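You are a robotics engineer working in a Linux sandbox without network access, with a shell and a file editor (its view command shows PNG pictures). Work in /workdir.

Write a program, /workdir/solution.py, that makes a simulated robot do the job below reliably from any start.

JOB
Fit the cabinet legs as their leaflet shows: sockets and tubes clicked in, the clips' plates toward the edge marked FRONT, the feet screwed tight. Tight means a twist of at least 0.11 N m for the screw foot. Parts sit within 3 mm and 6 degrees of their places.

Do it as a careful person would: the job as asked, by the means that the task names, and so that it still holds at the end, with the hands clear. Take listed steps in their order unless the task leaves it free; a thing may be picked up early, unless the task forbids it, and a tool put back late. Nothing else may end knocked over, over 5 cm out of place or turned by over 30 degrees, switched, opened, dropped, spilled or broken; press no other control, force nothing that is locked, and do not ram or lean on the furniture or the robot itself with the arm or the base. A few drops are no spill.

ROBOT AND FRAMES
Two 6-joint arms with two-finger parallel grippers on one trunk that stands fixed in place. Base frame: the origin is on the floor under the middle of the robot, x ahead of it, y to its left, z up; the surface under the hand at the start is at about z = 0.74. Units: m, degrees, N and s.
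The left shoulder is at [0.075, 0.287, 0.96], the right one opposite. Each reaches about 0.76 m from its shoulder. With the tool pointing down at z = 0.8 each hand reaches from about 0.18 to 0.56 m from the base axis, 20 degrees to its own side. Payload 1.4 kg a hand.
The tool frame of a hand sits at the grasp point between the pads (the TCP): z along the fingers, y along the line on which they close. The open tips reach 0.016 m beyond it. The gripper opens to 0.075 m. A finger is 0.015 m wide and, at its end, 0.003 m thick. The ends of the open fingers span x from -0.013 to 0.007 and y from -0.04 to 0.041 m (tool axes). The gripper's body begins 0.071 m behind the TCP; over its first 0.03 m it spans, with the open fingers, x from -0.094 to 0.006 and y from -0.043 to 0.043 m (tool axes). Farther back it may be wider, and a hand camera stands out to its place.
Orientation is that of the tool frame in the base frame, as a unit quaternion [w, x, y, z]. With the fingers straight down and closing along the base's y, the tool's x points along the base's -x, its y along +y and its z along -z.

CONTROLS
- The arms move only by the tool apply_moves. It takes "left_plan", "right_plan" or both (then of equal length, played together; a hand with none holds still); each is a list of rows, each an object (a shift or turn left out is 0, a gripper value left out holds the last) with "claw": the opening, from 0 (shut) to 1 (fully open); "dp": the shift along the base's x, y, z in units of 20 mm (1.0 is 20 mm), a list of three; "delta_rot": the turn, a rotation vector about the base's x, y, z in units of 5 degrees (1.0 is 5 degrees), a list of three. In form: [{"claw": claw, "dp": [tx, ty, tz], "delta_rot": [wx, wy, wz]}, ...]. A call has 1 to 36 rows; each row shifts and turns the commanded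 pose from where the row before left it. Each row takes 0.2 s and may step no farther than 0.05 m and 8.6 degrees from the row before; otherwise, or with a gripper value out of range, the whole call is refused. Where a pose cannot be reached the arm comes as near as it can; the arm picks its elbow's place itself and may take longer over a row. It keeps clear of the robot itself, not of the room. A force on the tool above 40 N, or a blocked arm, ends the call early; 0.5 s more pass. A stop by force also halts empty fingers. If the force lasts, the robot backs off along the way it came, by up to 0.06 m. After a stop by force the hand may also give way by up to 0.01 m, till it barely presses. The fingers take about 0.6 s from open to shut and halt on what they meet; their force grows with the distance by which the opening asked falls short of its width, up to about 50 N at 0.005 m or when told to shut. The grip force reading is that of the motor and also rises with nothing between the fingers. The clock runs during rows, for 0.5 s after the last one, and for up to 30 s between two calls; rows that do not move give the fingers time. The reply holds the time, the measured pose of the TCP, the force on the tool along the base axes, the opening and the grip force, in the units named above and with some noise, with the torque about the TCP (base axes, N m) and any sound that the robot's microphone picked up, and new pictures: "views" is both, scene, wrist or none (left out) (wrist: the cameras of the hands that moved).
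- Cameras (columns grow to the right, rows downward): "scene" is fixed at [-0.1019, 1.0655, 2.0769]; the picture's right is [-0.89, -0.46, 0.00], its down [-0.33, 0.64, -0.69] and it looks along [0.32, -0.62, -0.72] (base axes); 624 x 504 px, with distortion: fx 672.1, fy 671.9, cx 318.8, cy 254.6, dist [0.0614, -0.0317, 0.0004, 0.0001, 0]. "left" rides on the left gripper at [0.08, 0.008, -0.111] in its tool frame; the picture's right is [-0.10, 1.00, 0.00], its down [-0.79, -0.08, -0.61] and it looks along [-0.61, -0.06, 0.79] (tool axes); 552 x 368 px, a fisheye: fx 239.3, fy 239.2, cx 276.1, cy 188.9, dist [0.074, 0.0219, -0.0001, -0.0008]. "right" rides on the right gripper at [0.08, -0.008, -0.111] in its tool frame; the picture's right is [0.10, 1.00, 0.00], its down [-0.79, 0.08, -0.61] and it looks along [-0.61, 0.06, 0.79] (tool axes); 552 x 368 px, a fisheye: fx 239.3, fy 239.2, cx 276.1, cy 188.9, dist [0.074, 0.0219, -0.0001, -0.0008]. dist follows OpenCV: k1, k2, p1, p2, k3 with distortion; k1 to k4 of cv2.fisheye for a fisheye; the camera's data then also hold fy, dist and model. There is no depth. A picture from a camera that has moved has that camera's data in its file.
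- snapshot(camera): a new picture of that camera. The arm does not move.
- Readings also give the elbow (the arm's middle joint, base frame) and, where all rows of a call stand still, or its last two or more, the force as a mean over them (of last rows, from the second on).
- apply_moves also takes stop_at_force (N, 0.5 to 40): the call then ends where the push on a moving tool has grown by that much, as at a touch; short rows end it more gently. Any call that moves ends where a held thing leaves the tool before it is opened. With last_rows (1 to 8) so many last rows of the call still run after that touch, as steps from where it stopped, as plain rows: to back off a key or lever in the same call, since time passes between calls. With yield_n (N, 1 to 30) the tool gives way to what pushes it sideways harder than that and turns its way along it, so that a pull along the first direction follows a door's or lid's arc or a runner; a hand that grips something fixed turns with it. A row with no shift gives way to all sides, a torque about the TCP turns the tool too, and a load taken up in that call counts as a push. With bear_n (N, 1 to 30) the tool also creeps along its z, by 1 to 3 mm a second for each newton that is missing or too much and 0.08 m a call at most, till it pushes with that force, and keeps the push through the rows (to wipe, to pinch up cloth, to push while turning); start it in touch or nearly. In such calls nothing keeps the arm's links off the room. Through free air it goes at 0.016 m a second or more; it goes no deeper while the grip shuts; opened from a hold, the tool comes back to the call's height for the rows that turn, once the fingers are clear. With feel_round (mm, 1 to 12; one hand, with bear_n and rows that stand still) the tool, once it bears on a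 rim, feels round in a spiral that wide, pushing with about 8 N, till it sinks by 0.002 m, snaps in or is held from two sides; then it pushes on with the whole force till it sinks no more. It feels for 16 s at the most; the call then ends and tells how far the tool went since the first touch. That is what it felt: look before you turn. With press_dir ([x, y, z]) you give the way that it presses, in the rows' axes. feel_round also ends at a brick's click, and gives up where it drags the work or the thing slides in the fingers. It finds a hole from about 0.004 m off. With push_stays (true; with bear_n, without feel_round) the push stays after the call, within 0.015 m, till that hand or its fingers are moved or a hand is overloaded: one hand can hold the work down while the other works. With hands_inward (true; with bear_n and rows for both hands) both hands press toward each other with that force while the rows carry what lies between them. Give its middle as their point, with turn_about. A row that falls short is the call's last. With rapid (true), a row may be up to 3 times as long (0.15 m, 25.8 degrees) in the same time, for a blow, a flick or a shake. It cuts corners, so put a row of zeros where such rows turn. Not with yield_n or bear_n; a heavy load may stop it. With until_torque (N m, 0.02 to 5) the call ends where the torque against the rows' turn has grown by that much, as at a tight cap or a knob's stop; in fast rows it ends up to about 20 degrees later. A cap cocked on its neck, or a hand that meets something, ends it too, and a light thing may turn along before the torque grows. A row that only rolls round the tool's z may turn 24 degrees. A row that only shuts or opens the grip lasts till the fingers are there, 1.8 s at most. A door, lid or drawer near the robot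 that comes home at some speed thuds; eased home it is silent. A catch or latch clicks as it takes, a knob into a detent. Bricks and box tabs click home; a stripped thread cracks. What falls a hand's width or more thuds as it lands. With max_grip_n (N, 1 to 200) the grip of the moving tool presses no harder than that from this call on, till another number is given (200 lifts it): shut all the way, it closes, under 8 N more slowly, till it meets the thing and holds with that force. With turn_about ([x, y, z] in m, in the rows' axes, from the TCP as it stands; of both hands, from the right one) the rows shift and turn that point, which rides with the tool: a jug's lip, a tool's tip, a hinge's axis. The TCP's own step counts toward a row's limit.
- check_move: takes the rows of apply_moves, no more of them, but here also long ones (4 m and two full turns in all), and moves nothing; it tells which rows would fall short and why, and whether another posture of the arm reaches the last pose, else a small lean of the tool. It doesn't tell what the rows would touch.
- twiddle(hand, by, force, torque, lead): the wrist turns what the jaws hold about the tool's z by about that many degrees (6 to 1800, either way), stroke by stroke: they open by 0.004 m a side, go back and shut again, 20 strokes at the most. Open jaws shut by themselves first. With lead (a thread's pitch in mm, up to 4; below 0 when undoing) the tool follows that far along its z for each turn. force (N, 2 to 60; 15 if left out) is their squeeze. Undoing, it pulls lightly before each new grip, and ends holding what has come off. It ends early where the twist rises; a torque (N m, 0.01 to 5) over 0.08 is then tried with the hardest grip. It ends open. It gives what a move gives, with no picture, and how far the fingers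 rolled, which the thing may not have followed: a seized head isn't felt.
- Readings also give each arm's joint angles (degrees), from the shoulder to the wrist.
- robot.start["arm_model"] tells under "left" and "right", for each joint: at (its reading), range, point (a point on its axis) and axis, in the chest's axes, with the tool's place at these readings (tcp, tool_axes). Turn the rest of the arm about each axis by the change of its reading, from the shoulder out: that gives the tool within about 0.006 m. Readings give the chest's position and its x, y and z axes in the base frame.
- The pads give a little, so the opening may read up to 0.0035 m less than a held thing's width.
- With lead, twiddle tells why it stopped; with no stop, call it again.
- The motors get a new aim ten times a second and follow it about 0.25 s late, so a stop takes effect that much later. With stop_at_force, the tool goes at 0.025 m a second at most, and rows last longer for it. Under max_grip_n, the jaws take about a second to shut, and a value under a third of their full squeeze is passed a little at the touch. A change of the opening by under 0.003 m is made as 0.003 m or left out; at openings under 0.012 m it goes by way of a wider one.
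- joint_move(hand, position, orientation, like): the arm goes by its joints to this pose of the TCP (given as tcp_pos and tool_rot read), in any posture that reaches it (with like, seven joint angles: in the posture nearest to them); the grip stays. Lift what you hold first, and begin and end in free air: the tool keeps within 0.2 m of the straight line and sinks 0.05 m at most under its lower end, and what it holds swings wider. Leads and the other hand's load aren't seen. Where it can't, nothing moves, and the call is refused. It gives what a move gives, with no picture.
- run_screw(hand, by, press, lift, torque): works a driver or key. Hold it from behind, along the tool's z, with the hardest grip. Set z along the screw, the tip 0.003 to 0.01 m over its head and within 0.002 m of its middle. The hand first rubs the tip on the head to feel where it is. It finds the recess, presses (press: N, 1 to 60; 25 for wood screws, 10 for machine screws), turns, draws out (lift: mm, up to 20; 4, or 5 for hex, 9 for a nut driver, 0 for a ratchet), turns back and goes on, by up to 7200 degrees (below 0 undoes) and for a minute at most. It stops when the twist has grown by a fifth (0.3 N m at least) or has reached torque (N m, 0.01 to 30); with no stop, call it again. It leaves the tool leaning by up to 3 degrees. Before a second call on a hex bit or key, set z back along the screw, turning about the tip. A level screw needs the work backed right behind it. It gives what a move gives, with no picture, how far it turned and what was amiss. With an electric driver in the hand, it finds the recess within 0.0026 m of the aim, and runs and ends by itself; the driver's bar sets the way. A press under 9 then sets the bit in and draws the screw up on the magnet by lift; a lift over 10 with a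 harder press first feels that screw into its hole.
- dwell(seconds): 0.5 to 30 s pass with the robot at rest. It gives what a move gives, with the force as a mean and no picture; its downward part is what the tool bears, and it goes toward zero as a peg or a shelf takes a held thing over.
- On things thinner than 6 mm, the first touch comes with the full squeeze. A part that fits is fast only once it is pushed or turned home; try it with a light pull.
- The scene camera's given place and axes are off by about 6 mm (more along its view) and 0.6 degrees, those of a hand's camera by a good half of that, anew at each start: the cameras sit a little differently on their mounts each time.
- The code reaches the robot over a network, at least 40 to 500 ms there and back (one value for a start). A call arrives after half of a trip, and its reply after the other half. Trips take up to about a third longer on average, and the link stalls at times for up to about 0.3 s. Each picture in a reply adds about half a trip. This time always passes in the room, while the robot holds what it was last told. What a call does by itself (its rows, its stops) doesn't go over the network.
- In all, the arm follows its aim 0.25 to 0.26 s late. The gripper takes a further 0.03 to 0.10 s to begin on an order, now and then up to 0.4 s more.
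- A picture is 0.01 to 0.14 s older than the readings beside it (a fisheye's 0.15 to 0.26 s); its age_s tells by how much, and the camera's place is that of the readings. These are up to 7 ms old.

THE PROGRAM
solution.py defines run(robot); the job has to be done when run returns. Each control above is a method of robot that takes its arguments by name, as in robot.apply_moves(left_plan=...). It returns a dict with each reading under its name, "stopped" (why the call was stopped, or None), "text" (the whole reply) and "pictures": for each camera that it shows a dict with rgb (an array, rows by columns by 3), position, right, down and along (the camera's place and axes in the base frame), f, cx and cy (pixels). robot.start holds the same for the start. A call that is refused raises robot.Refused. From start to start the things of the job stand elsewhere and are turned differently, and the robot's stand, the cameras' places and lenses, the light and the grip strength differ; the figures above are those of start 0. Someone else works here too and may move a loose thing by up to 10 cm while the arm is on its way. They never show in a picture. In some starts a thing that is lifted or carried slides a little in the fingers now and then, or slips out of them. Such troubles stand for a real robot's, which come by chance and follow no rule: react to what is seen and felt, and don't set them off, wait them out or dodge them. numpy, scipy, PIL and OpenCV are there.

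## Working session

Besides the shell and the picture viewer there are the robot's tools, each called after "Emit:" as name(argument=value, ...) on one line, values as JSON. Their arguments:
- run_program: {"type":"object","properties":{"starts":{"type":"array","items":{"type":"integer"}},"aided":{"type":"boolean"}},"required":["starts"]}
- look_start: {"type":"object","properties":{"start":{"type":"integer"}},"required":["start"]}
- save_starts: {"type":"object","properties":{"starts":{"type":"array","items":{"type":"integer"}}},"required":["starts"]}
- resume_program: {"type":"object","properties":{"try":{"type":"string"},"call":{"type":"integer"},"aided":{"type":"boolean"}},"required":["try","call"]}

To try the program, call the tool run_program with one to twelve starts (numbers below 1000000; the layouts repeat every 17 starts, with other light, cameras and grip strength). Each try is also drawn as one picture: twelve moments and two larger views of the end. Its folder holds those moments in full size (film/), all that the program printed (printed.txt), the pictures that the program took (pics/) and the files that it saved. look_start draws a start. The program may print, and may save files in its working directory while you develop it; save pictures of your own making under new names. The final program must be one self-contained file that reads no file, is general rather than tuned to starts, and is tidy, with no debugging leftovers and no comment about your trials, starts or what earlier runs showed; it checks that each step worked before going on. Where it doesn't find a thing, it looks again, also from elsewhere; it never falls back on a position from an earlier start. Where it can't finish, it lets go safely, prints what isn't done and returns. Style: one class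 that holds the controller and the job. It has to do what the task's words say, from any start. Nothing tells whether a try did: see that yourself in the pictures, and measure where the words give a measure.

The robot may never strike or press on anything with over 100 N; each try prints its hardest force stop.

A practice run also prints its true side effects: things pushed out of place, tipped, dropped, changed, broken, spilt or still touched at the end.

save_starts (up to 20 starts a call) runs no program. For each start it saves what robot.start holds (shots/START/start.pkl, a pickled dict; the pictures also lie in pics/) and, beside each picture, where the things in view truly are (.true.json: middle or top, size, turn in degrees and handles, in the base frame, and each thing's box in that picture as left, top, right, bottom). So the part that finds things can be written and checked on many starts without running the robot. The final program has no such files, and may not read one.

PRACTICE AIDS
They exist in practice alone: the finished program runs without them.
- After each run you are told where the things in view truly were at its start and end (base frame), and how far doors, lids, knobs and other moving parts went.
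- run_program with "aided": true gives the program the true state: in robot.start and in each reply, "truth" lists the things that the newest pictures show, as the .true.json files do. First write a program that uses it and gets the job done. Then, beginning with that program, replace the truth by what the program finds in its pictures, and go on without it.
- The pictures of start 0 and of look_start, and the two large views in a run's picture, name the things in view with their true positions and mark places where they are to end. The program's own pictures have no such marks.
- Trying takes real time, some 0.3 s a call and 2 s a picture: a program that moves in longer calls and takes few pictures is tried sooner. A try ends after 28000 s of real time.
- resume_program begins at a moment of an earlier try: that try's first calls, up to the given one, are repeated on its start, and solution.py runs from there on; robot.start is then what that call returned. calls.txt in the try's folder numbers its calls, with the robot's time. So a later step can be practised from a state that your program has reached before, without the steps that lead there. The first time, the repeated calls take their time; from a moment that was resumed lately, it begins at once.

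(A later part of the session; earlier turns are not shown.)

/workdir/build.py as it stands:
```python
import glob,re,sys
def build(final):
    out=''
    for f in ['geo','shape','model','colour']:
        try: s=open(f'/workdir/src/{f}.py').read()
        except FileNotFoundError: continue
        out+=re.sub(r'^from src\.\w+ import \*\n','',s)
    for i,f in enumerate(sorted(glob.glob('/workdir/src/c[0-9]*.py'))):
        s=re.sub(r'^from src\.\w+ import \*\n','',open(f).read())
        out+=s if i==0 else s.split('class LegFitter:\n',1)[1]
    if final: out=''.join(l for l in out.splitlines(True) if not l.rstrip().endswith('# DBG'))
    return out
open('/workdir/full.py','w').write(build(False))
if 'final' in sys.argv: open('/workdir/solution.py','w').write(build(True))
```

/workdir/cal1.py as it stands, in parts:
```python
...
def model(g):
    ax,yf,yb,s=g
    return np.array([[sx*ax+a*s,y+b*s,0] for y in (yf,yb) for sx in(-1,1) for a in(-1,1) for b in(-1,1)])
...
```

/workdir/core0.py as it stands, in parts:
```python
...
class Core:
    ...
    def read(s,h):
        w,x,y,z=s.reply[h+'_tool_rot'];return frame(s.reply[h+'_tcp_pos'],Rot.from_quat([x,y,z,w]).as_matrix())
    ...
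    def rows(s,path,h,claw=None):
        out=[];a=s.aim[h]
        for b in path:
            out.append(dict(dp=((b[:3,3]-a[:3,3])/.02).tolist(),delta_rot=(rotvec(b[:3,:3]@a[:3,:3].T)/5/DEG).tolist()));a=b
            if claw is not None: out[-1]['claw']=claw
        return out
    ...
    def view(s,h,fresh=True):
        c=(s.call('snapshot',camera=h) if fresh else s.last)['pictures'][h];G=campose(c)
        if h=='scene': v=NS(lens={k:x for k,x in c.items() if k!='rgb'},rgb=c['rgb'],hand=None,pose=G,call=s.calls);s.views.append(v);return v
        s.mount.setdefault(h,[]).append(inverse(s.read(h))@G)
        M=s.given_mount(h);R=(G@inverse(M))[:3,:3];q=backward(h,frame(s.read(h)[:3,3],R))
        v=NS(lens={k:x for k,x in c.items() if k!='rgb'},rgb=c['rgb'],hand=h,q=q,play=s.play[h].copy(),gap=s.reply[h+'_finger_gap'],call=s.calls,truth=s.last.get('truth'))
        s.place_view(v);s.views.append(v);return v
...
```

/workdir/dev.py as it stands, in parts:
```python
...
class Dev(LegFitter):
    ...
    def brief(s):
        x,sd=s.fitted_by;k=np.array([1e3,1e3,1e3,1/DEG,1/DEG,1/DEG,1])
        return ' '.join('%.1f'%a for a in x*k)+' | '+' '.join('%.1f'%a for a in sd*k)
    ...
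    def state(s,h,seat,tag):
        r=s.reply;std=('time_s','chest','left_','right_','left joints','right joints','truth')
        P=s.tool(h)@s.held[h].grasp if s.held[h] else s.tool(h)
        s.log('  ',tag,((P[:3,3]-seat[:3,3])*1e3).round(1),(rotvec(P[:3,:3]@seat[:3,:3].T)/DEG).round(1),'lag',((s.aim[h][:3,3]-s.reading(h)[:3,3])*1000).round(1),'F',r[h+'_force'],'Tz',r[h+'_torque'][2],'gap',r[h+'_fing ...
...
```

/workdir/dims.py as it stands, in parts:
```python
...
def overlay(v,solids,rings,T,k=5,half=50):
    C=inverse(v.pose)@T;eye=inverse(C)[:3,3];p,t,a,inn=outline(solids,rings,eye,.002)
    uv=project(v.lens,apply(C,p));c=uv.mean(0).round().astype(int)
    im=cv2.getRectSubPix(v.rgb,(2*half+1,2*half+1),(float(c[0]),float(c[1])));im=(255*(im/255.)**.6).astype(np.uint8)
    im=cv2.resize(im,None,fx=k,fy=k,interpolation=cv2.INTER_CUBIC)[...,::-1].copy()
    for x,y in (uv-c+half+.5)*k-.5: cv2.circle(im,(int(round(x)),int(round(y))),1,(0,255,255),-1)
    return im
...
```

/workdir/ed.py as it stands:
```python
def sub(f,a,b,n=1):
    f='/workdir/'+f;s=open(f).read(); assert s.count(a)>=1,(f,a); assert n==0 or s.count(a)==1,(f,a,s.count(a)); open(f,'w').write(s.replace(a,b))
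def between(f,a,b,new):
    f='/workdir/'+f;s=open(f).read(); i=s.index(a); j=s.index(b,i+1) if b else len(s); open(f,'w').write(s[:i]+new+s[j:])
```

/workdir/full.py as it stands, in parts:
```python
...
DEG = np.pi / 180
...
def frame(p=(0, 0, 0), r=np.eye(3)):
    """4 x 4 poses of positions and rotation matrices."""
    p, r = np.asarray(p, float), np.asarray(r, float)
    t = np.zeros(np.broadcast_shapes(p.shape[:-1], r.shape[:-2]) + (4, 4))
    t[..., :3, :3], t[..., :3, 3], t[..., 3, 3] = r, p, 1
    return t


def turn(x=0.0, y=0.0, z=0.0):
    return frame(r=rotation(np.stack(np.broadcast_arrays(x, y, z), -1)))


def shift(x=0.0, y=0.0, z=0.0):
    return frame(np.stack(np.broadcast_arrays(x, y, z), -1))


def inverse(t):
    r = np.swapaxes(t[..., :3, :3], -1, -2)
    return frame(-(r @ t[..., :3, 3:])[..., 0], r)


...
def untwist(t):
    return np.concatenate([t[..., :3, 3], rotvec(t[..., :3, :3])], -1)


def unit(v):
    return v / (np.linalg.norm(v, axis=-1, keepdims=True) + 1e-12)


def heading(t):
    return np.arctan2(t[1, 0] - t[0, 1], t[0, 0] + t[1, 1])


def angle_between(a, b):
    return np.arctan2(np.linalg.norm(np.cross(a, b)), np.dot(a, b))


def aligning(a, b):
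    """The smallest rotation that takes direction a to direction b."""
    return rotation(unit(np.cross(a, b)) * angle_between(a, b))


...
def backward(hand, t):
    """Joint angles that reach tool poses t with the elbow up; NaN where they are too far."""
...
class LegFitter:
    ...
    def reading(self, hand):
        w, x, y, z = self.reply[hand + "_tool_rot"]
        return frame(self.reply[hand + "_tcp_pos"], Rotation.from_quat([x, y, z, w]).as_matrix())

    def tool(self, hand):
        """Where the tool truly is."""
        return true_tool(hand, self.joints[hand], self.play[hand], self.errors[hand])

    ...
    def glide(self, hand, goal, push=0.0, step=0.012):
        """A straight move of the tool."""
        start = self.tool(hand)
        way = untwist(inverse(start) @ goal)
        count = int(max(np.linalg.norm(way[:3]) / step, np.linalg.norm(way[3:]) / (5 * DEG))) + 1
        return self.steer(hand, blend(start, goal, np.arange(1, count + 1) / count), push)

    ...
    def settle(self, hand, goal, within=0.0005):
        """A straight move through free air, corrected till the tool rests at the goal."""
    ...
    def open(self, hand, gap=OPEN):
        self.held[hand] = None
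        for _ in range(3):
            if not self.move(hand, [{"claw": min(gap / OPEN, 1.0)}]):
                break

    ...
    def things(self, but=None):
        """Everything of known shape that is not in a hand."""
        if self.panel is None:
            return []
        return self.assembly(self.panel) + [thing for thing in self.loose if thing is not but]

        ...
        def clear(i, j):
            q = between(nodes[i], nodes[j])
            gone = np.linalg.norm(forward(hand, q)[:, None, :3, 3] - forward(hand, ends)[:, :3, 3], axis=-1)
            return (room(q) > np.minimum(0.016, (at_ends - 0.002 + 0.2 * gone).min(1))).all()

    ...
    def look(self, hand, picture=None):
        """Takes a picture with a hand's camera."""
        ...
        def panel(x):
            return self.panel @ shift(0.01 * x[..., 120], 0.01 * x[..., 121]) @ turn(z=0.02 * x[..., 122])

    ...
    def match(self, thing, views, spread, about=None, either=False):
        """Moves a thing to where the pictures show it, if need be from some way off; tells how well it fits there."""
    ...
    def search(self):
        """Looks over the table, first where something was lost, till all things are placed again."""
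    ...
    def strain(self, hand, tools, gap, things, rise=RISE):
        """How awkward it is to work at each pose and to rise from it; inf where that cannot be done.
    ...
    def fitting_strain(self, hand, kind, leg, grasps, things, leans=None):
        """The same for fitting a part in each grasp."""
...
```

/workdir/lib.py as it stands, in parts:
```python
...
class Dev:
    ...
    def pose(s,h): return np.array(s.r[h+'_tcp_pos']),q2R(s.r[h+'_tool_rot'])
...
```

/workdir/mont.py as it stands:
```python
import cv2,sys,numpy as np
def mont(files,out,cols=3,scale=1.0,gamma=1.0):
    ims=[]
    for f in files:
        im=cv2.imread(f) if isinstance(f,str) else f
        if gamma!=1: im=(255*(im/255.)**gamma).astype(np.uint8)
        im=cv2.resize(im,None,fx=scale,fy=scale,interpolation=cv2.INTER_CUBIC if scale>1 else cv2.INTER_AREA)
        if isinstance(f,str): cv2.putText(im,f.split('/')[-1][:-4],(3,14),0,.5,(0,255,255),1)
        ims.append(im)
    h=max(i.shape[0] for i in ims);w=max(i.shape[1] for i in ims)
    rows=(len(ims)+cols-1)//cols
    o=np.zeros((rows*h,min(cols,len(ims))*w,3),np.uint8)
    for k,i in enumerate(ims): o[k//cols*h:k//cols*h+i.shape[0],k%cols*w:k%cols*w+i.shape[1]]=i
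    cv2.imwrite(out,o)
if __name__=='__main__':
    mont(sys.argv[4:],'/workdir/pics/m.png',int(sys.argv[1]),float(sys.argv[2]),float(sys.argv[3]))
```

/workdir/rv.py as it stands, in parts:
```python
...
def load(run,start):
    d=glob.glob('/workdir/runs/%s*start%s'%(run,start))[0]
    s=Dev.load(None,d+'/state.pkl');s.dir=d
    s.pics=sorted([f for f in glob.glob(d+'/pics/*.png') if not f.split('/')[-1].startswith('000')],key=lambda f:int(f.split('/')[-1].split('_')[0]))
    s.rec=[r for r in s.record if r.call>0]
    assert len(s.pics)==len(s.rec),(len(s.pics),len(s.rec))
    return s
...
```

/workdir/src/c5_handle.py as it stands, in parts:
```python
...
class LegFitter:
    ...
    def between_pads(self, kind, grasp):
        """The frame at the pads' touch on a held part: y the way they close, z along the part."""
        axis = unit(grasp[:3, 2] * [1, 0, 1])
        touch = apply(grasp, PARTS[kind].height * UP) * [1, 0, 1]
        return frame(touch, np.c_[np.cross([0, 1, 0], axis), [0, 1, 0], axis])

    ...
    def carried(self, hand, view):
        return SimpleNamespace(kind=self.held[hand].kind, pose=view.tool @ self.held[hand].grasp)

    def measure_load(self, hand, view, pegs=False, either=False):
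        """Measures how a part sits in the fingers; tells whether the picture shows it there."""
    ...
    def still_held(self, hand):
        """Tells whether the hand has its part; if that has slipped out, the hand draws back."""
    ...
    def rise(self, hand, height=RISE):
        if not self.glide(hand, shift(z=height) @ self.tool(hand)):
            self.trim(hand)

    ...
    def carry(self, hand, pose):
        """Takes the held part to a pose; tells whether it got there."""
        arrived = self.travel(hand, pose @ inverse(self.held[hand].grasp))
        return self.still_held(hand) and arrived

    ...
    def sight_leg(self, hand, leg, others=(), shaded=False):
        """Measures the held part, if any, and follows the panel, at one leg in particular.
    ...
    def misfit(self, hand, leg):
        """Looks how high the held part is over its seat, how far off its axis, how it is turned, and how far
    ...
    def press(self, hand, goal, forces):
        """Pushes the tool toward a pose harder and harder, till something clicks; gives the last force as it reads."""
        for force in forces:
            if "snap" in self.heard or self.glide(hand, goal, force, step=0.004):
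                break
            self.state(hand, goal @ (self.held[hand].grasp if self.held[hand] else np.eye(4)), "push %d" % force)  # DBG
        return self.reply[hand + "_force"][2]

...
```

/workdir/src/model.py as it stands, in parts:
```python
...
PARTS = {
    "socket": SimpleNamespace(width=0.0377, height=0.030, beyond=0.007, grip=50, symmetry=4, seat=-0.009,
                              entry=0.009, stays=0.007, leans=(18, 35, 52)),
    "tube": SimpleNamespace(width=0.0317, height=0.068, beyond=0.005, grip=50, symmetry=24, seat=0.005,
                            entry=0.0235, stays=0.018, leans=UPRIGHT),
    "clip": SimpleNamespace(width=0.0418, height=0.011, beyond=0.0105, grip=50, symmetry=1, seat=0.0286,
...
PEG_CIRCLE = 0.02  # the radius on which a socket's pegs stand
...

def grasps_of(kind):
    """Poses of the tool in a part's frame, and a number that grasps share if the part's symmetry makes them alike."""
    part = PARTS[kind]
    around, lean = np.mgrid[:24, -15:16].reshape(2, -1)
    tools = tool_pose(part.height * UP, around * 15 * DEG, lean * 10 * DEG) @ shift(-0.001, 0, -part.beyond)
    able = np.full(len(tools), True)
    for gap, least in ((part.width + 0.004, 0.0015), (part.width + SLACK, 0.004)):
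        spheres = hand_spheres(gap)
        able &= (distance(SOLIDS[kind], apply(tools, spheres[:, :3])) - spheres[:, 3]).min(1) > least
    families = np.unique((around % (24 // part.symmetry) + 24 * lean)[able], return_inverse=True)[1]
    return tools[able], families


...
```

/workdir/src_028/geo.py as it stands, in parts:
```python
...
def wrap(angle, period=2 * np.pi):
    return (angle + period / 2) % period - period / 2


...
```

View /workdir/pics/m.png

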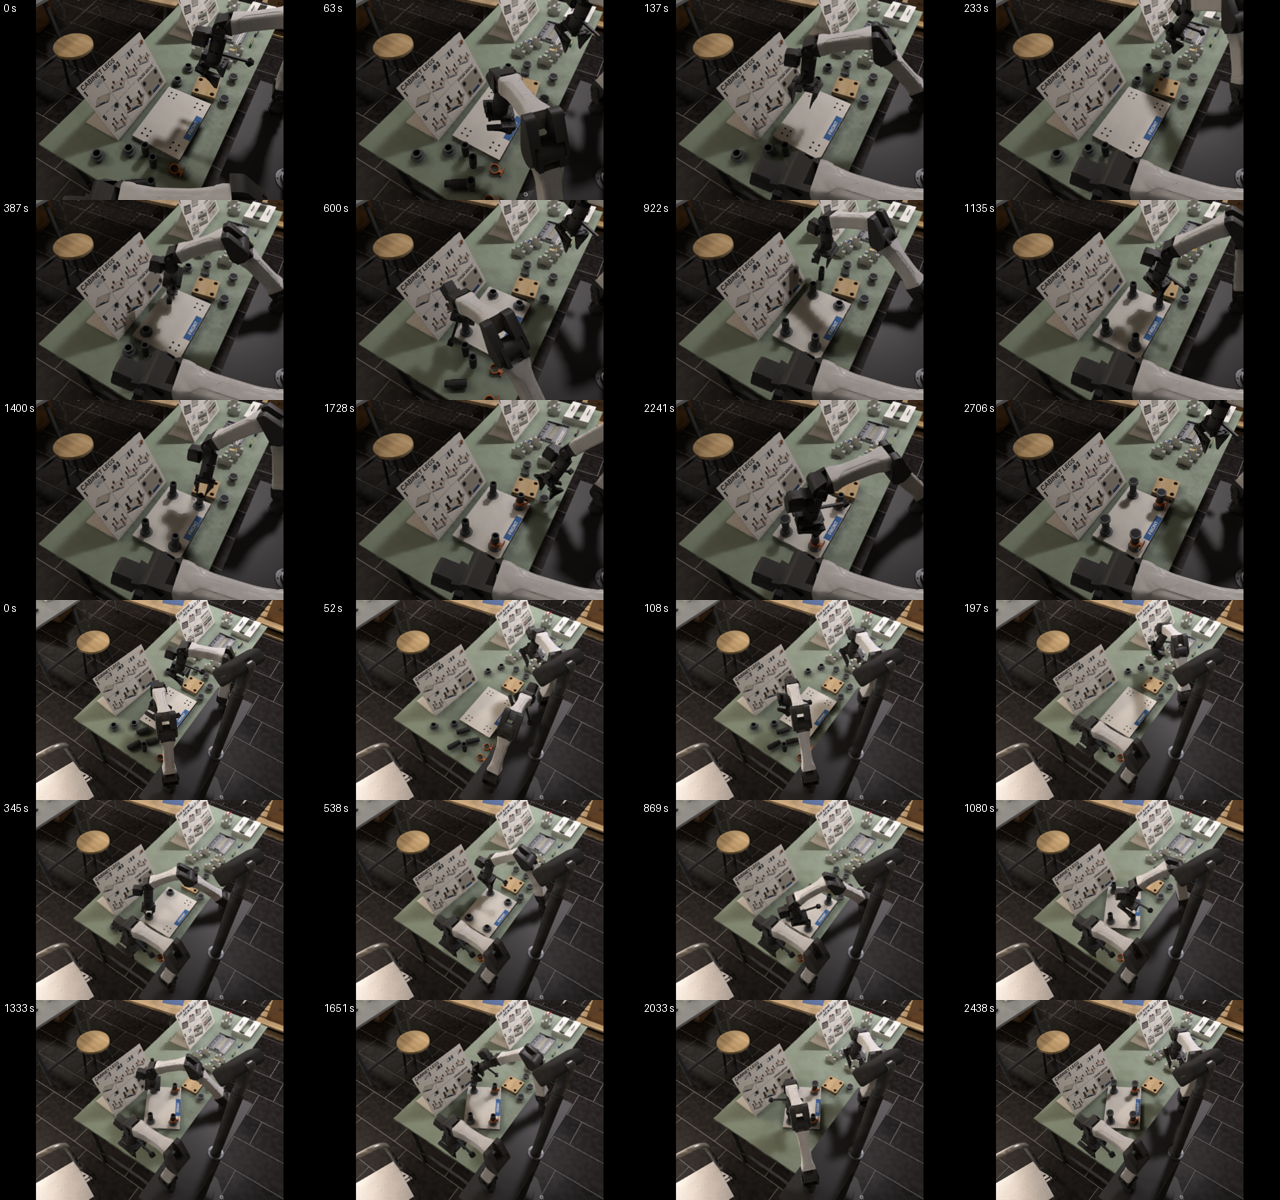

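```bash
cd /workdir && cat > pat.py <<'E'
import sys
p=0;out=''
for l in open('/workdir/runs/%s/calls.txt'%sys.argv[1]):
    w=l.split()
    if not w[0].isdigit(): continue
    n,t=int(w[0]),float(w[1]);d=t-p;p=t
    if int(sys.argv[2])<=n<=int(sys.argv[3]):
        out+={'s':'|%d '%n,'d':'D'}.get(w[3][0],'%.1f,'%d)
print(out)
E
grep -n -E "^[0-9]+ (86[0-9]|108[0-3])\." runs/035_start73/calls.txt | head; python3 pat.py 035_start73 340 470; echo; python3 pat.py 035_start75 500 580;  python3 pat.py 035_start75 670 740; python3 pat.py 035_start75 805 890
```

```text
392:392 860.7 s apply_moves
393:393 862.1 s apply_moves
394:394 864.5 s apply_moves
395:395 864.9 s snapshot
396:396 867.4 s dwell
397:397 867.7 s snapshot
398:398 869.2 s apply_moves
486:486 1080.3 s apply_moves
1.5,1.4,1.4,1.4,2.5,|345 1.8,1.4,1.4,1.4,1.5,1.4,1.5,1.5,2.4,|355 1.8,1.4,1.4,1.5,1.5,1.5,1.5,1.4,2.4,|365 1.8,1.5,1.4,1.5,1.4,1.5,1.4,1.5,2.4,|375 1.7,1.4,1.4,1.6,1.4,1.4,1.4,1.5,2.4,|385 1.8,1.4,1.5,1.4,1.4,1.4,1.5,1.4,2.4,|395 D|397 1.5,6.4,|400 8.5,|402 8.1,|404 7.7,|406 8.1,|408 3.0,|410 6.9,|412 2.0,3.7,|415 1.9,9.5,|418 1.8,2.8,1.3,1.8,4.9,3.1,|425 D|427 7.8,|429 7.2,|431 4.8,|433 4.8,|435 6.4,|437 5.5,|439 7.8,7.7,|442 1.6,2.1,1.8,1.9,|447 5.1,|449 1.8,1.4,2.4,|453 1.7,1.4,1.5,2.5,|458 1.7,1.5,1.4,1.5,1.4,1.5,1.5,1.5,2.4,|468 1.8,1.4,

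1.6,1.6,1.2,|503 1.7,2.4,|506 1.6,1.2,1.2,1.3,1.1,2.3,|513 1.6,1.6,1.5,1.2,|518 D|520 1.1,1.6,|523 3.9,|525 6.5,|527 5.3,|529 3.5,|531 4.5,|533 4.3,|535 1.8,7.4,|538 1.4,1.8,1.4,|542 1.6,1.7,1.8,1.2,|547 1.7,6.1,|550 1.4,1.6,1.0,1.6,4.4,1.4,|557 1.5,1.8,1.4,1.6,|562 5.6,|564 1.5,1.2,1.2,1.2,1.2,1.2,1.2,2.2,|573 1.7,1.6,1.6,1.3,1.2,|579 1.7,
1.2,1.2,1.2,1.3,1.2,2.2,|676 1.4,5.7,|679 1.7,1.3,1.6,1.0,1.6,4.3,1.4,|687 1.3,1.8,1.4,1.6,|692 5.0,|694 1.6,1.3,2.2,|698 1.6,1.6,1.7,2.1,1.2,|704 1.6,4.9,|707 D|709 3.4,|711 5.3,|713 4.1,|715 5.3,|717 6.5,|719 4.9,|721 9.4,|723 1.5,1.5,1.1,1.6,5.0,1.2,|730 1.3,1.3,1.2,1.2,1.2,1.2,1.3,1.8,1.2,1.6,
1.4,1.2,1.2,1.2,2.2,|810 D|812 1.3,7.6,|815 6.4,|817 3.7,|819 6.6,|821 7.2,|823 7.4,|825 8.0,|827 D|829 7.3,|831 4.9,|833 3.1,|835 6.7,|837 4.4,|839 5.3,|841 8.1,|843 1.5,1.6,1.0,1.6,4.7,2.2,|850 D|852 3.4,|854 6.9,|856 5.7,|858 4.1,|860 3.9,|862 3.9,|864 6.4,2.5,|867 1.2,1.9,1.4,1.6,|872 8.7,|874 1.5,1.7,1.0,1.6,4.8,3.1,|881 1.3,1.2,1.8,1.4,1.6,|887 3.4,|889 1.7,
```

```bash
cd /workdir && cat > st10.py <<'E'
from rv import *
import re
for d in sorted(glob.glob('runs/%s*'%sys.argv[1])+glob.glob('runs/%s*'%sys.argv[-1]))[::1+(len(sys.argv)==2)]:
    try: s=Dev.load(None,d+'/state.pkl')
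    except FileNotFoundError: continue
    rec={r.call:r for r in s.record};L=open(d+'/dbg.txt').read().splitlines();rows=[]
    def flush():
        if not rows: return
        a=np.array([r[1:] for r in rows]);st=a[a[:,0]>57.7]
        print(d[5:],rows[0][0],'n',len(a),'last h %.1f tilt %d'%(a[-1,0],a[-1,1]),'| stuck: maxtilt %d'%st[:,1].max(),'aside mean',st[:,2:4].mean(0).round(1),'sd',st[:,2:4].std(0).round(1),'true mean',st[:,4:6].mean(0).round(1),'F %.0f'%st[:,6].mean(),'land err sd',st[:,7:9].std(0).round(1)) if len(st) else print(d[5:],rows[0][0],'first')
        rows.clear()
    for i,l in enumerate(L):
        if ' plan ' in l: flush()
        if 'MISFIT clip' in l and any('offered' in x for x in L[i-5:i]):
            v=[np.array(x.split(),float) for x in re.findall(r'\[([^\]]*)\]',l)]
            o=[x for x in L[i-5:i] if 'offered' in x][-1];F=eval(re.search(r'F (\[.*?\])',o)[1])[2]
            stl=[x for x in L[i-8:i] if ' start ' in x][-1];want=np.array(stl.split('start')[1].split()[:2],float)
            r=rec[int(l.split()[0][1:])];P=[t for t in r.truth if 'panel' in t['name']];C=[t for t in r.truth if 'clip' in t['name']];T=[t for t in r.truth if 'tube' in t['name']]
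            if not C or not T: continue
            near=lambda C:min(C,key=lambda t:np.linalg.norm(np.array(t['centre'])-r.tool[:3,3]))
            C,T=near(C),near(T);y=C['yaw']*DEG;c=np.array(C['centre'][:2])+0.00745*np.array([-np.sin(y),np.cos(y)])
            fw=unit(-r.tool[:2,0]);R=np.array([fw,[-fw[1],fw[0]]]);plate=np.array([np.sin(y),-np.cos(y)])
            rows.append(['%s lean%d q3=%d plate@%d'%(r.hand[0],round(np.arctan2(-r.tool[2,0],-r.tool[2,2])/DEG),r.q[2]/DEG,np.arctan2(*(R@plate)[::-1])/DEG),v[0][2],C['tilt'],*(R@v[1]),*(R@(c-T['centre'][:2])*1e3),F,*(R@(v[1]-want))])
    flush()
E
python3 st10.py 034 036
```

```text
034_start62 l lean-10 q3=54 plate@137 n 5 last h 56.4 tilt 0 | stuck: maxtilt 1 aside mean [-0.8  0.3] sd [1.1 1. ] true mean [ 0.3 -0.3] F 9 land err sd [1. 1.]
034_start62 r lean10 q3=74 plate@-12 n 2 last h 57.6 tilt 1 | stuck: maxtilt 0 aside mean [ 0.7 -1.5] sd [0. 0.] true mean [ 0.3 -1.1] F 14 land err sd [0. 0.]
034_start65 l lean10 q3=92 plate@-149 n 4 last h 56.2 tilt 0 | stuck: maxtilt 1 aside mean [-0.6  0.5] sd [0.9 0.4] true mean [-1.2  0.9] F 14 land err sd [0.8 0.3]
034_start65 r lean10 q3=124 plate@177 n 4 last h 55.5 tilt 0 | stuck: maxtilt 1 aside mean [0.2 0.3] sd [0.4 0.7] true mean [-0.2 -0.3] F 24 land err sd [0.5 0.4]
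034_start67 l lean11 q3=68 plate@-29 n 3 last h 56.0 tilt 0 | stuck: maxtilt 1 aside mean [0.1 0.1] sd [0.7 0.4] true mean [0.7 0.2] F 14 land err sd [0.5 0.3]
034_start67 r lean13 q3=89 plate@-14 first
034_start68 l lean6 q3=97 plate@164 n 3 last h 55.8 tilt 0 | stuck: maxtilt 4 aside mean [ 0.3 -0.5] sd [1.1 0.1] true mean [ 0.3 -0.4] F 16 land err sd [0.9 0.1]
034_start68 l lean10 q3=46 plate@-149 n 14 last h 60.5 tilt 1 | stuck: maxtilt 4 aside mean [ 0.1 -0.1] sd [1.5 1. ] true mean [-0.4 -0. ] F 9 land err sd [1.4 0.7]
034_start68 r lean10 q3=107 plate@148 n 2 last h 55.2 tilt 0 | stuck: maxtilt 1 aside mean [-0.3  1.1] sd [0. 0.] true mean [-0.4  0.8] F 20 land err sd [0. 0.]
034_start69 r lean0 q3=104 plate@-167 n 3 last h 56.5 tilt 1 | stuck: maxtilt 1 aside mean [-0.6  1.1] sd [0.  0.7] true mean [-0.7  0.9] F 19 land err sd [0.  0.7]
034_start69 l lean10 q3=93 plate@179 n 2 last h 56.4 tilt 0 | stuck: maxtilt 1 aside mean [0.7 0. ] sd [0. 0.] true mean [1.5 0.4] F 13 land err sd [0. 0.]
034_start70 l lean10 q3=106 plate@179 n 9 last h 54.8 tilt 0 | stuck: maxtilt 7 aside mean [-0.2  0.1] sd [1.4 0.7] true mean [0.3 0.4] F 18 land err sd [0.8 0.8]
034_start70 r lean9 q3=138 plate@150 n 2 last h 54.6 tilt 1 | stuck: maxtilt 3 aside mean [-1.4 -0.4] sd [0. 0.] true mean [-1.8 -0.2] F 23 land err sd [0. 0.]
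034_start71 r lean20 q3=67 plate@31 n 15 last h 55.6 tilt 1 | stuck: maxtilt 3 aside mean [0.3 0.5] sd [1.5 1.1] true mean [-2.3 -0. ] F 14 land err sd [1.4 0.9]
034_start71 l lean-11 q3=72 plate@135 first
036_start74 r lean10 q3=116 plate@163 n 4 last h 56.0 tilt 0 | stuck: maxtilt 2 aside mean [-0.5  0.5] sd [1.5 0.2] true mean [-0.6  1. ] F 20 land err sd [1.5 0.2]
036_start74 l lean-9 q3=87 plate@-165 n 14 last h 61.1 tilt 0 | stuck: maxtilt 1 aside mean [ 0.2 -0.1] sd [1.1 1. ] true mean [0.6 0.2] F 14 land err sd [1.1 0.6]
036_start74 r lean10 q3=75 plate@147 n 11 last h 55.8 tilt 0 | stuck: maxtilt 1 aside mean [-0.2  0.1] sd [1.  0.9] true mean [-0.2 -0.1] F 15 land err sd [0.7 0.6]
036_start75 r lean20 q3=122 plate@149 n 3 last h 54.5 tilt 1 | stuck: maxtilt 9 aside mean [-2.2  0.3] sd [0.3 0.3] true mean [-1.6  0.3] F 17 land err sd [0.3 0.3]
036_start75 l lean10 q3=82 plate@-179 first
036_start76 l lean9 q3=84 plate@166 first
036_start76 r lean9 q3=132 plate@166 n 2 last h 54.1 tilt 0 | stuck: maxtilt 0 aside mean [-0.3 -1.2] sd [0. 0.] true mean [-0.8 -0.8] F 23 land err sd [0. 0.]
036_start79 l lean-10 q3=53 plate@136 first
036_start79 r lean10 q3=73 plate@-11 n 2 last h 57.6 tilt 1 | stuck: maxtilt 0 aside mean [3.4 2. ] sd [0. 0.] true mean [4.1 2.2] F 11 land err sd [0. 0.]
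036_start80 l lean-11 q3=57 plate@0 n 2 last h 57.1 tilt 0 | stuck: maxtilt 1 aside mean [-2. -1.] sd [0. 0.] true mean [-1.5 -1.1] F 7 land err sd [0. 0.]
036_start80 l lean9 q3=111 plate@-148 n 3 last h 54.8 tilt 0 | stuck: maxtilt 0 aside mean [-0.7  0.4] sd [0.5 0.7] true mean [-1.   0.7] F 15 land err sd [0.3 0.6]
036_start81 l lean9 q3=53 plate@162 n 2 last h 57.3 tilt 0 | stuck: maxtilt 1 aside mean [-1.1  1.8] sd [0. 0.] true mean [-1.2  1.4] F 7 land err sd [0. 0.]
036_start81 l lean9 q3=118 plate@148 n 17 last h 55.2 tilt 0 | stuck: maxtilt 6 aside mean [-0.3  0.1] sd [1.3 1. ] true mean [-0.3  0.6] F 18 land err sd [1.  0.8]
036_start82 l lean10 q3=93 plate@-152 n 16 last h 56.4 tilt 0 | stuck: maxtilt 0 aside mean [-0.2  0.1] sd [1.2 1.1] true mean [ 0.5 -0.3] F 13 land err sd [0.8 0.5]
036_start82 r lean10 q3=124 plate@162 first
```

```bash
cd /workdir && ls runs/036_start76/st | grep clip; cat > st11.py <<'E'
from rv import *
s=Dev.load(None,sorted(glob.glob('runs/036_start76/st/*clip1.pkl'))[-1])
j=json.load(open('runs/038_start76/pics/462_right.json'));j['rgb']=cv2.imread('runs/038_start76/pics/462_right.png')[...,::-1].copy()
s.reply=dict(s.reply,right_tcp_pos=[0.2882,-0.2772,0.8666],right_tool_rot=[0.075,-0.026,0.997,-0.021],right_finger_gap=.0408)
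s.joints['right']=backward('right',s.reading('right'));s.loose=[t for t in s.loose if t.kind!='clip']
v=s.look('right',j);ims=[]
for dz in(0,.002):
    seat=s.panel@s.seat('clip',1);P=shift(-.002,0,.0607-dz)@seat
    g=inverse(v.tool)@P;pads=s.between_pads('clip',g);g=frame(pads[:3,3],aligning(g[:3,2],pads[:3,2])@g[:3,:3])@shift(z=-.011)
    s.held['right']=SimpleNamespace(kind='clip',grasp=g)
    for k in range(2):
        s.measure_load('right',v);p=s.carried('right',v);print('lean',angle_between(p.pose[:3,2],UP)/DEG,(p.pose-seat)[:3,3]*1e3,s.brief());ims.append(s.overlay(v,[p]))
mont.mont(ims,'/workdir/pics/m.png',4)
E
python3 st11.py; grep -n "def misfit" -A75 src/c5_handle.py | grep -v DBG | sed -n 1,5p
```

```text
0324_clip0.pkl
0361_clip1.pkl
0376_clip1.pkl
#376 705s load 0.34 0.0 -1.1 -3.6 0.1 7.3 -2.0
lean 0.275901061650889 [-1.9722  1.3623 60.7064] 1.4 -1.1 -3.6 -0.1 7.3 -2.1 -0.0 | 1.1 0.4 1.5 1.0 1.8 0.8 0.2
#376 705s load 0.34 0.0 -1.1 -3.6 0.1 7.3 -2.0
lean 0.275901061650889 [-1.9722  1.3623 60.7064] 1.4 -1.1 -3.6 -0.1 7.3 -2.1 -0.0 | 1.1 0.4 1.5 1.0 1.8 0.8 0.2
#376 705s load 0.33 0.3 -0.9 -2.1 0.3 7.4 -1.7
lean 0.275901061650889 [-1.972   1.3719 58.7065] 1.7 -1.0 -2.2 0.2 7.4 -1.7 -0.0 | 1.2 0.4 1.6 1.0 2.0 0.8 0.2
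#376 705s load 0.33 0.3 -0.9 -2.1 0.3 7.4 -1.7
lean 0.275901061650889 [-1.972   1.3719 58.7065] 1.7 -1.0 -2.2 0.2 7.4 -1.7 -0.0 | 1.2 0.4 1.6 1.0 2.0 0.8 0.2
181:    def misfit(self, hand, leg):
182-        """Looks how high the held part is over its seat, how far off its axis, how it is turned, and how far
183-        aside it is if it stands on the rim."""
184-        seen = self.still_held(hand) and self.sight_leg(hand, leg, shaded=self.held[hand].kind == "socket")
185-        if not seen:
```

View /workdir/pics/m.png

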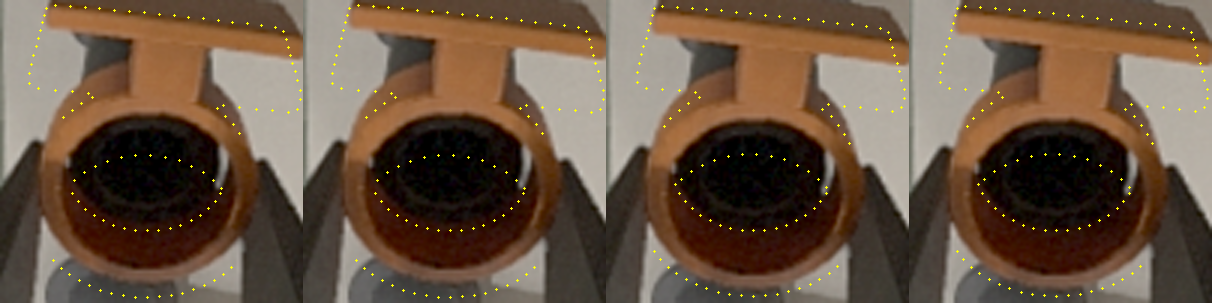

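```bash
cd /workdir && sed -n 28,48p src/c5_handle.py && sed -n 181,256p src/c5_handle.py
```

```text
        self.open(hand, PARTS[kind].width + SLACK)
        self.rise(hand, 0.07 if kind == "clip" else RISE)

    def carried(self, hand, view):
        return SimpleNamespace(kind=self.held[hand].kind, pose=view.tool @ self.held[hand].grasp)

    def measure_load(self, hand, view, pegs=False, either=False):
        """Measures how a part sits in the fingers; tells whether the picture shows it there."""
        load, part = self.held[hand], self.carried(hand, view)
        spread = [0.0015, 0.001, 0.0015, 0.008, 0.04, 0.06 * (load.kind == "clip")]
        support = self.match(part, [view], spread, view.tool @ self.between_pads(load.kind, load.grasp), either)
        self.log("load", round(support, 2), self.change(view.tool @ load.grasp, part.pose))  # DBG
        if support > 0.35:
            if load.kind == "socket" and pegs:
                before = part.pose  # DBG
                self.find_pegs(part, [view], self.things(), 0.12)
                self.log("pegs %.2f %.1f" % (self.peg_scores.max(), heading(inverse(before) @ part.pose) / DEG))  # DBG
            load.grasp = inverse(view.tool) @ part.pose
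        self.keep(view, [part], pegs=True)  # DBG
        return support > 0.35

    def misfit(self, hand, leg):
        """Looks how high the held part is over its seat, how far off its axis, how it is turned, and how far
        aside it is if it stands on the rim."""
        seen = self.still_held(hand) and self.sight_leg(hand, leg, shaded=self.held[hand].kind == "socket")
        if not seen:
            return None
        part = self.carried(hand, seen.view)
        miss, sight = (part.pose - seen.panel @ self.seat(part.kind, leg))[:3, 3], (part.pose - seen.view.pose)[:3, 3]
        aside = miss + sight * (PARTS[part.kind].entry - miss[2]) / sight[2]
        self.log("   MISFIT", part.kind, (miss * 1e3).round(1), (aside[:2] * 1e3).round(1), "%.1f" % (wrap(heading(inverse(seen.panel) @ part.pose), np.pi / 2) / DEG))  # DBG
        return SimpleNamespace(height=miss[2], off=np.linalg.norm(miss[:2]), aside=aside[:2],
                               righting=seen.panel[:3, :3] @ part.pose[:3, :3].T)

    def offer(self, hand, leg, spin):
        """Sets the held part into the mouth of its place, trying the likeliest spots and turns one after another.
        Gives how it then sits, or None."""
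        load, self.heard = self.held[hand], ""
        entry, seat, pegged = PARTS[load.kind].entry, self.seat(load.kind, leg) @ spin, load.kind == "socket"
        seen = self.carry(hand, shift(z=entry + 0.015) @ self.panel @ seat) and self.sight_leg(hand, leg)
        grasps = spin @ inverse(load.grasp[None])
        if not seen or np.isinf(self.fitting_strain(hand, load.kind, leg, grasps, self.things())):
            return None
        spots, drift = 0.0005 * np.moveaxis(np.mgrid[-9:10, -9:10, -2:3], 0, -1), np.zeros(2)
        likeliest = -0.001 * pegged * unit(self.tool(hand)[:3, 0] * [1, 1, 0])
        chances = np.exp(-0.5 * (((spots - likeliest) / [0.0012, 0.0012, 0.0005 * pegged + 1e-5]) ** 2).sum(-1))
        for attempt in range(14):
            *aside, twisted = spots.reshape(-1, 3)[ndimage.gaussian_filter(chances, (2, 2, 0.7)).argmax()]
            start = (shift(*aside - drift, entry + 0.003) @ seen.panel @ seat @ turn(z=twisted / PEG_CIRCLE)
                     @ inverse(load.grasp))
            self.settle(hand, start)
            self.state(hand, seen.panel @ seat, "start %.1f %.1f %.1f" % (1e3 * aside[0], 1e3 * aside[1], twisted / PEG_CIRCLE / DEG))  # DBG
            self.glide(hand, shift(z=-0.011) @ start, step=0.002)
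            self.state(hand, seen.panel @ seat, "offered")  # DBG
            if "snap" in self.heard:
                return SimpleNamespace(height=0.0)
            miss = self.misfit(hand, leg)
            if miss and miss.height < entry - min(entry / 4, 0.003) and miss.off < 0.004:
                return miss
            self.rise(hand, 0.012)
            if miss is None or miss.off > 0.008:
                return None
            drift += np.clip(miss.aside - aside, -0.003, 0.003) * max(1 / (attempt + 1.5), 0.3)
            chances *= 1 - 0.9 * np.exp(-(((spots - [*miss.aside, twisted]) / 0.001) ** 2).sum(-1) ** 2)
        return None

    def press(self, hand, goal, forces):
        """Pushes the tool toward a pose harder and harder, till something clicks; gives the last force as it reads."""
        for force in forces:
            if "snap" in self.heard or self.glide(hand, goal, force, step=0.004):
                break
            self.state(hand, goal @ (self.held[hand].grasp if self.held[hand] else np.eye(4)), "push %d" % force)  # DBG
        return self.reply[hand + "_force"][2]

    def push_home(self, hand, leg, miss, most):
        """Slides the held part down bit by bit and pushes it home with at most so many newtons.
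        Gives how far it then is over its seat."""
        kind = self.held[hand].kind
        axis = frame((self.tool(hand) @ self.held[hand].grasp)[:3, 3])
        righting = miss.righting if kind == "clip" else np.eye(3)
        goal = axis @ frame(-miss.height * UP, righting) @ inverse(axis) @ self.tool(hand)
        height, forces = miss.height, [force for force in PUSHES if force <= most]
        while height > 0.011 and forces and forces[0] <= 24:
            stopped = self.glide(hand, shift(z=height - 0.008) @ goal, forces[0], step=0.004)
            self.state(hand, axis @ shift(z=-miss.height), "slide %d" % forces[0])  # DBG
            before, height = height, (self.tool(hand) - goal)[2, 3]
            forces = [] if stopped else forces[int(before - height < 0.003):]
        force = self.press(hand, goal, [] if height > 0.011 else forces if kind in CLICKING else forces[:3])
        self.glide(hand, shift(z=0.003) @ self.tool(hand))
        if "snap" not in self.heard:
            miss = self.misfit(hand, leg)
            height = miss.height if miss else min(height, PARTS[kind].stays)
        if "snap" in self.heard or (most == PUSHES[-1] and force > 27 and height < HOME):
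            self.fast.add((kind, leg))
            return 0.0
        return height
```

```bash
cd /workdir && python3 - <<'E'
from ed import *
between('src/c5_handle.py','    def measure_load(self','        self.log("load"','''    def measure_load(self, hand, view, pegs=False, either=False):
        """Measures how a part sits in the fingers, where it may have slid or swung; tells whether it is seen there."""
        load, part = self.held[hand], self.carried(hand, view)
        spread = [0.0015, 0.001, 0.0015, 0.008, 0.04, 0.06 * (load.kind == "clip")]
        pads, expected = view.tool @ self.between_pads(load.kind, load.grasp), part.pose
        support = self.match(part, [view], spread, pads, either)
        for slip in SLIPS if support < 0.5 else ():
            trial = SimpleNamespace(kind=load.kind, pose=pads @ slip @ inverse(pads) @ expected)
            fit = self.match(trial, [view], spread, pads, either)
            if fit > max(support + 0.05, 0.55):
                part, support = trial, fit
                self.log("SLIPPED", round(fit, 2), untwist(slip).round(3))  # DBG
''')
sub('src/model.py','''

def grasps_of(kind):''','''
# How a part may have slid along its axis and swung between the pads.
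SLIPS = [turn(y=swing * DEG) @ shift(z=slide / 1000) for slide in (0, -5, 5, -10, -15) for swing in (0, -9, 9, -18, 18)]

# The stages in which a clip's ring is hooked over the rim of a tube: its tilt, and how far outside the tube and how
# far under the rim the low side of its bore is led.
BORE = 0.0166
HOOKING = np.array([shift(0.01585 + outside, 0, -under) @ turn(y=tilt * DEG) @ shift(x=-BORE)
                    for tilt, outside, under in ((15, 0.004, -0.003), (15, 0.004, 0.003), (15, -0.005, 0.003),
                                                 (0, -0.003, 0.007))])


def grasps_of(kind):''')
between('src/c5_handle.py','    def misfit(self','    def press(self','''    def misfit(self, hand, leg):
        """Looks how high the held part is over its seat, how far off its axis, how it leans and is turned, and how
        far aside it is if it stands on the rim."""
        seen = self.still_held(hand) and self.sight_leg(hand, leg, shaded=self.held[hand].kind == "socket")
        if not seen:
            return None
        part = self.carried(hand, seen.view)
        miss, sight = (part.pose - seen.panel @ self.seat(part.kind, leg))[:3, 3], (part.pose - seen.view.pose)[:3, 3]
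        aside = miss + sight * (PARTS[part.kind].entry - miss[2]) / sight[2]
        self.log("   MISFIT", part.kind, (miss * 1e3).round(1), (aside[:2] * 1e3).round(1), "%.1f" % (wrap(heading(inverse(seen.panel) @ part.pose), np.pi / 2) / DEG), "lean %.1f" % (angle_between(part.pose[:3, 2], seen.panel[:3, 2]) / DEG))  # DBG
        return SimpleNamespace(height=miss[2], off=np.linalg.norm(miss[:2]), aside=aside[:2], panel=seen.panel,
                               lean=angle_between(part.pose[:3, 2], seen.panel[:3, 2]),
                               righting=seen.panel[:3, :3] @ part.pose[:3, :3].T)

    def offer(self, hand, leg, spin):
        """Sets the held part into the mouth of its place; gives how it then sits, or None."""
        load, self.heard = self.held[hand], ""
        seat = self.seat(load.kind, leg) @ spin
        over = shift(z=PARTS[load.kind].entry + 0.015) @ self.panel @ seat
        seen = self.carry(hand, over) and self.sight_leg(hand, leg)
        grasps = spin @ inverse(load.grasp[None])
        if not seen or np.isinf(self.fitting_strain(hand, load.kind, leg, grasps, self.things())):
            return None
        return self.hook(hand, leg, seen.panel) if load.kind == "clip" else self.tap(hand, leg, seen.panel @ seat)

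    def tap(self, hand, leg, seat):
        """Lowers a part at the likeliest spots and turns one after another, till it sinks into its place."""
        load = self.held[hand]
        entry, pegged = PARTS[load.kind].entry, load.kind == "socket"
        spots, drift = 0.0005 * np.moveaxis(np.mgrid[-9:10, -9:10, -2:3], 0, -1), np.zeros(2)
        likeliest = -0.001 * pegged * unit(self.tool(hand)[:3, 0] * [1, 1, 0])
        chances = np.exp(-0.5 * (((spots - likeliest) / [0.0012, 0.0012, 0.0005 * pegged + 1e-5]) ** 2).sum(-1))
        for attempt in range(14):
            *aside, twisted = spots.reshape(-1, 3)[ndimage.gaussian_filter(chances, (2, 2, 0.7)).argmax()]
            start = shift(*aside - drift, entry + 0.003) @ seat @ turn(z=twisted / PEG_CIRCLE) @ inverse(load.grasp)
            self.settle(hand, start)
            self.state(hand, seat, "start %.1f %.1f %.1f" % (1e3 * aside[0], 1e3 * aside[1], twisted / PEG_CIRCLE / DEG))  # DBG
            self.glide(hand, shift(z=-0.011) @ start, step=0.002)
            self.state(hand, seat, "offered")  # DBG
            if "snap" in self.heard:
                return SimpleNamespace(height=0.0)
            miss = self.misfit(hand, leg)
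            if miss and miss.height < entry - min(entry / 4, 0.003) and miss.off < 0.004:
                return miss
            self.rise(hand, 0.012)
            if miss is None or miss.off > 0.008:
                return None
            drift += np.clip(miss.aside - aside, -0.003, 0.003) * max(1 / (attempt + 1.5), 0.3)
            chances *= 1 - 0.9 * np.exp(-(((spots - [*miss.aside, twisted]) / 0.001) ** 2).sum(-1) ** 2)
        return None

    def hook(self, hand, leg, panel):
        """Tilts a clip, lets the low side of its ring down beside the tube, draws it against the tube and swings
        the rest of the ring down over the rim; if that fails, from another side."""
        load, part = self.held[hand], PARTS["clip"]
        sides, tried = turn(z=np.arange(8) * np.pi / 4)[:, None], np.zeros(8)
        for _ in range(6):
            seat = panel @ self.seat("clip", leg)
            tools = seat @ shift(z=part.entry) @ sides @ HOOKING @ inverse(sides) @ inverse(load.grasp)
            cost = tried + self.strain(hand, tools[:, 1], part.width, self.things(), 0.015)
            cost = cost + getattr(self, "shun", 0)  # DBG
            if np.isinf(cost.min()):
                return None
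            side = cost.argmin()
            self.side = side  # DBG
            self.settle(hand, tools[side, 0], 0.001)
            for tool in tools[side, 1:]:
                self.state(hand, seat, "hook %d" % side)  # DBG
                self.glide(hand, tool, step=0.002)
            self.state(hand, seat, "offered")  # DBG
            miss = self.misfit(hand, leg)
            if miss and miss.height + BORE * np.sin(miss.lean) < part.entry - 0.0015 and miss.off < 0.003:
                return miss
            self.rise(hand, 0.015)
            if miss is None:
                return None
            panel, tried[side] = miss.panel, tried[side] + 2
        return None

''')
E
python3 build.py && sed -i 's/for k in range(2):/for k in range(1):/' st11.py && time python3 st11.py; ls runs/036_start81/st runs/036_start74/st runs/036_start82/st | grep clip | tr '\n' ' '
```

```text
#376 705s SLIPPED 0.62 [ 0.    0.   -0.01  0.    0.    0.  ]
#376 705s load 0.62 -1.5 -0.0 -3.9 -0.7 -9.7 -1.8
lean 9.698795613031656 [-3.4584  1.3597 56.767 ] 2.2 0.6 -2.0 0.1 -5.2 0.5 -0.0 | 1.4 0.5 2.4 1.0 4.6 1.0 0.2
#376 705s SLIPPED 0.62 [ 0.     0.    -0.005  0.     0.     0.   ]
#376 705s load 0.62 -1.5 -0.0 -1.8 -0.7 -9.7 -1.8
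lean 9.672917065882073 [-3.5123  1.3531 56.8635] 3.2 0.6 -1.4 0.0 -5.1 0.8 -0.0 | 1.2 0.5 2.2 1.1 4.6 1.0 0.2
0409_clip1.pkl 0427_clip1.pkl 0441_clip1.pkl 0501_clip0.pkl 0628_clip0.pkl 0380_clip1.pkl 0419_clip0.pkl 0373_clip0.pkl 0538_clip1.pkl 0553_clip1.pkl 
real	0m3.174s
user	0m2.015s
sys	0m0.265s
```

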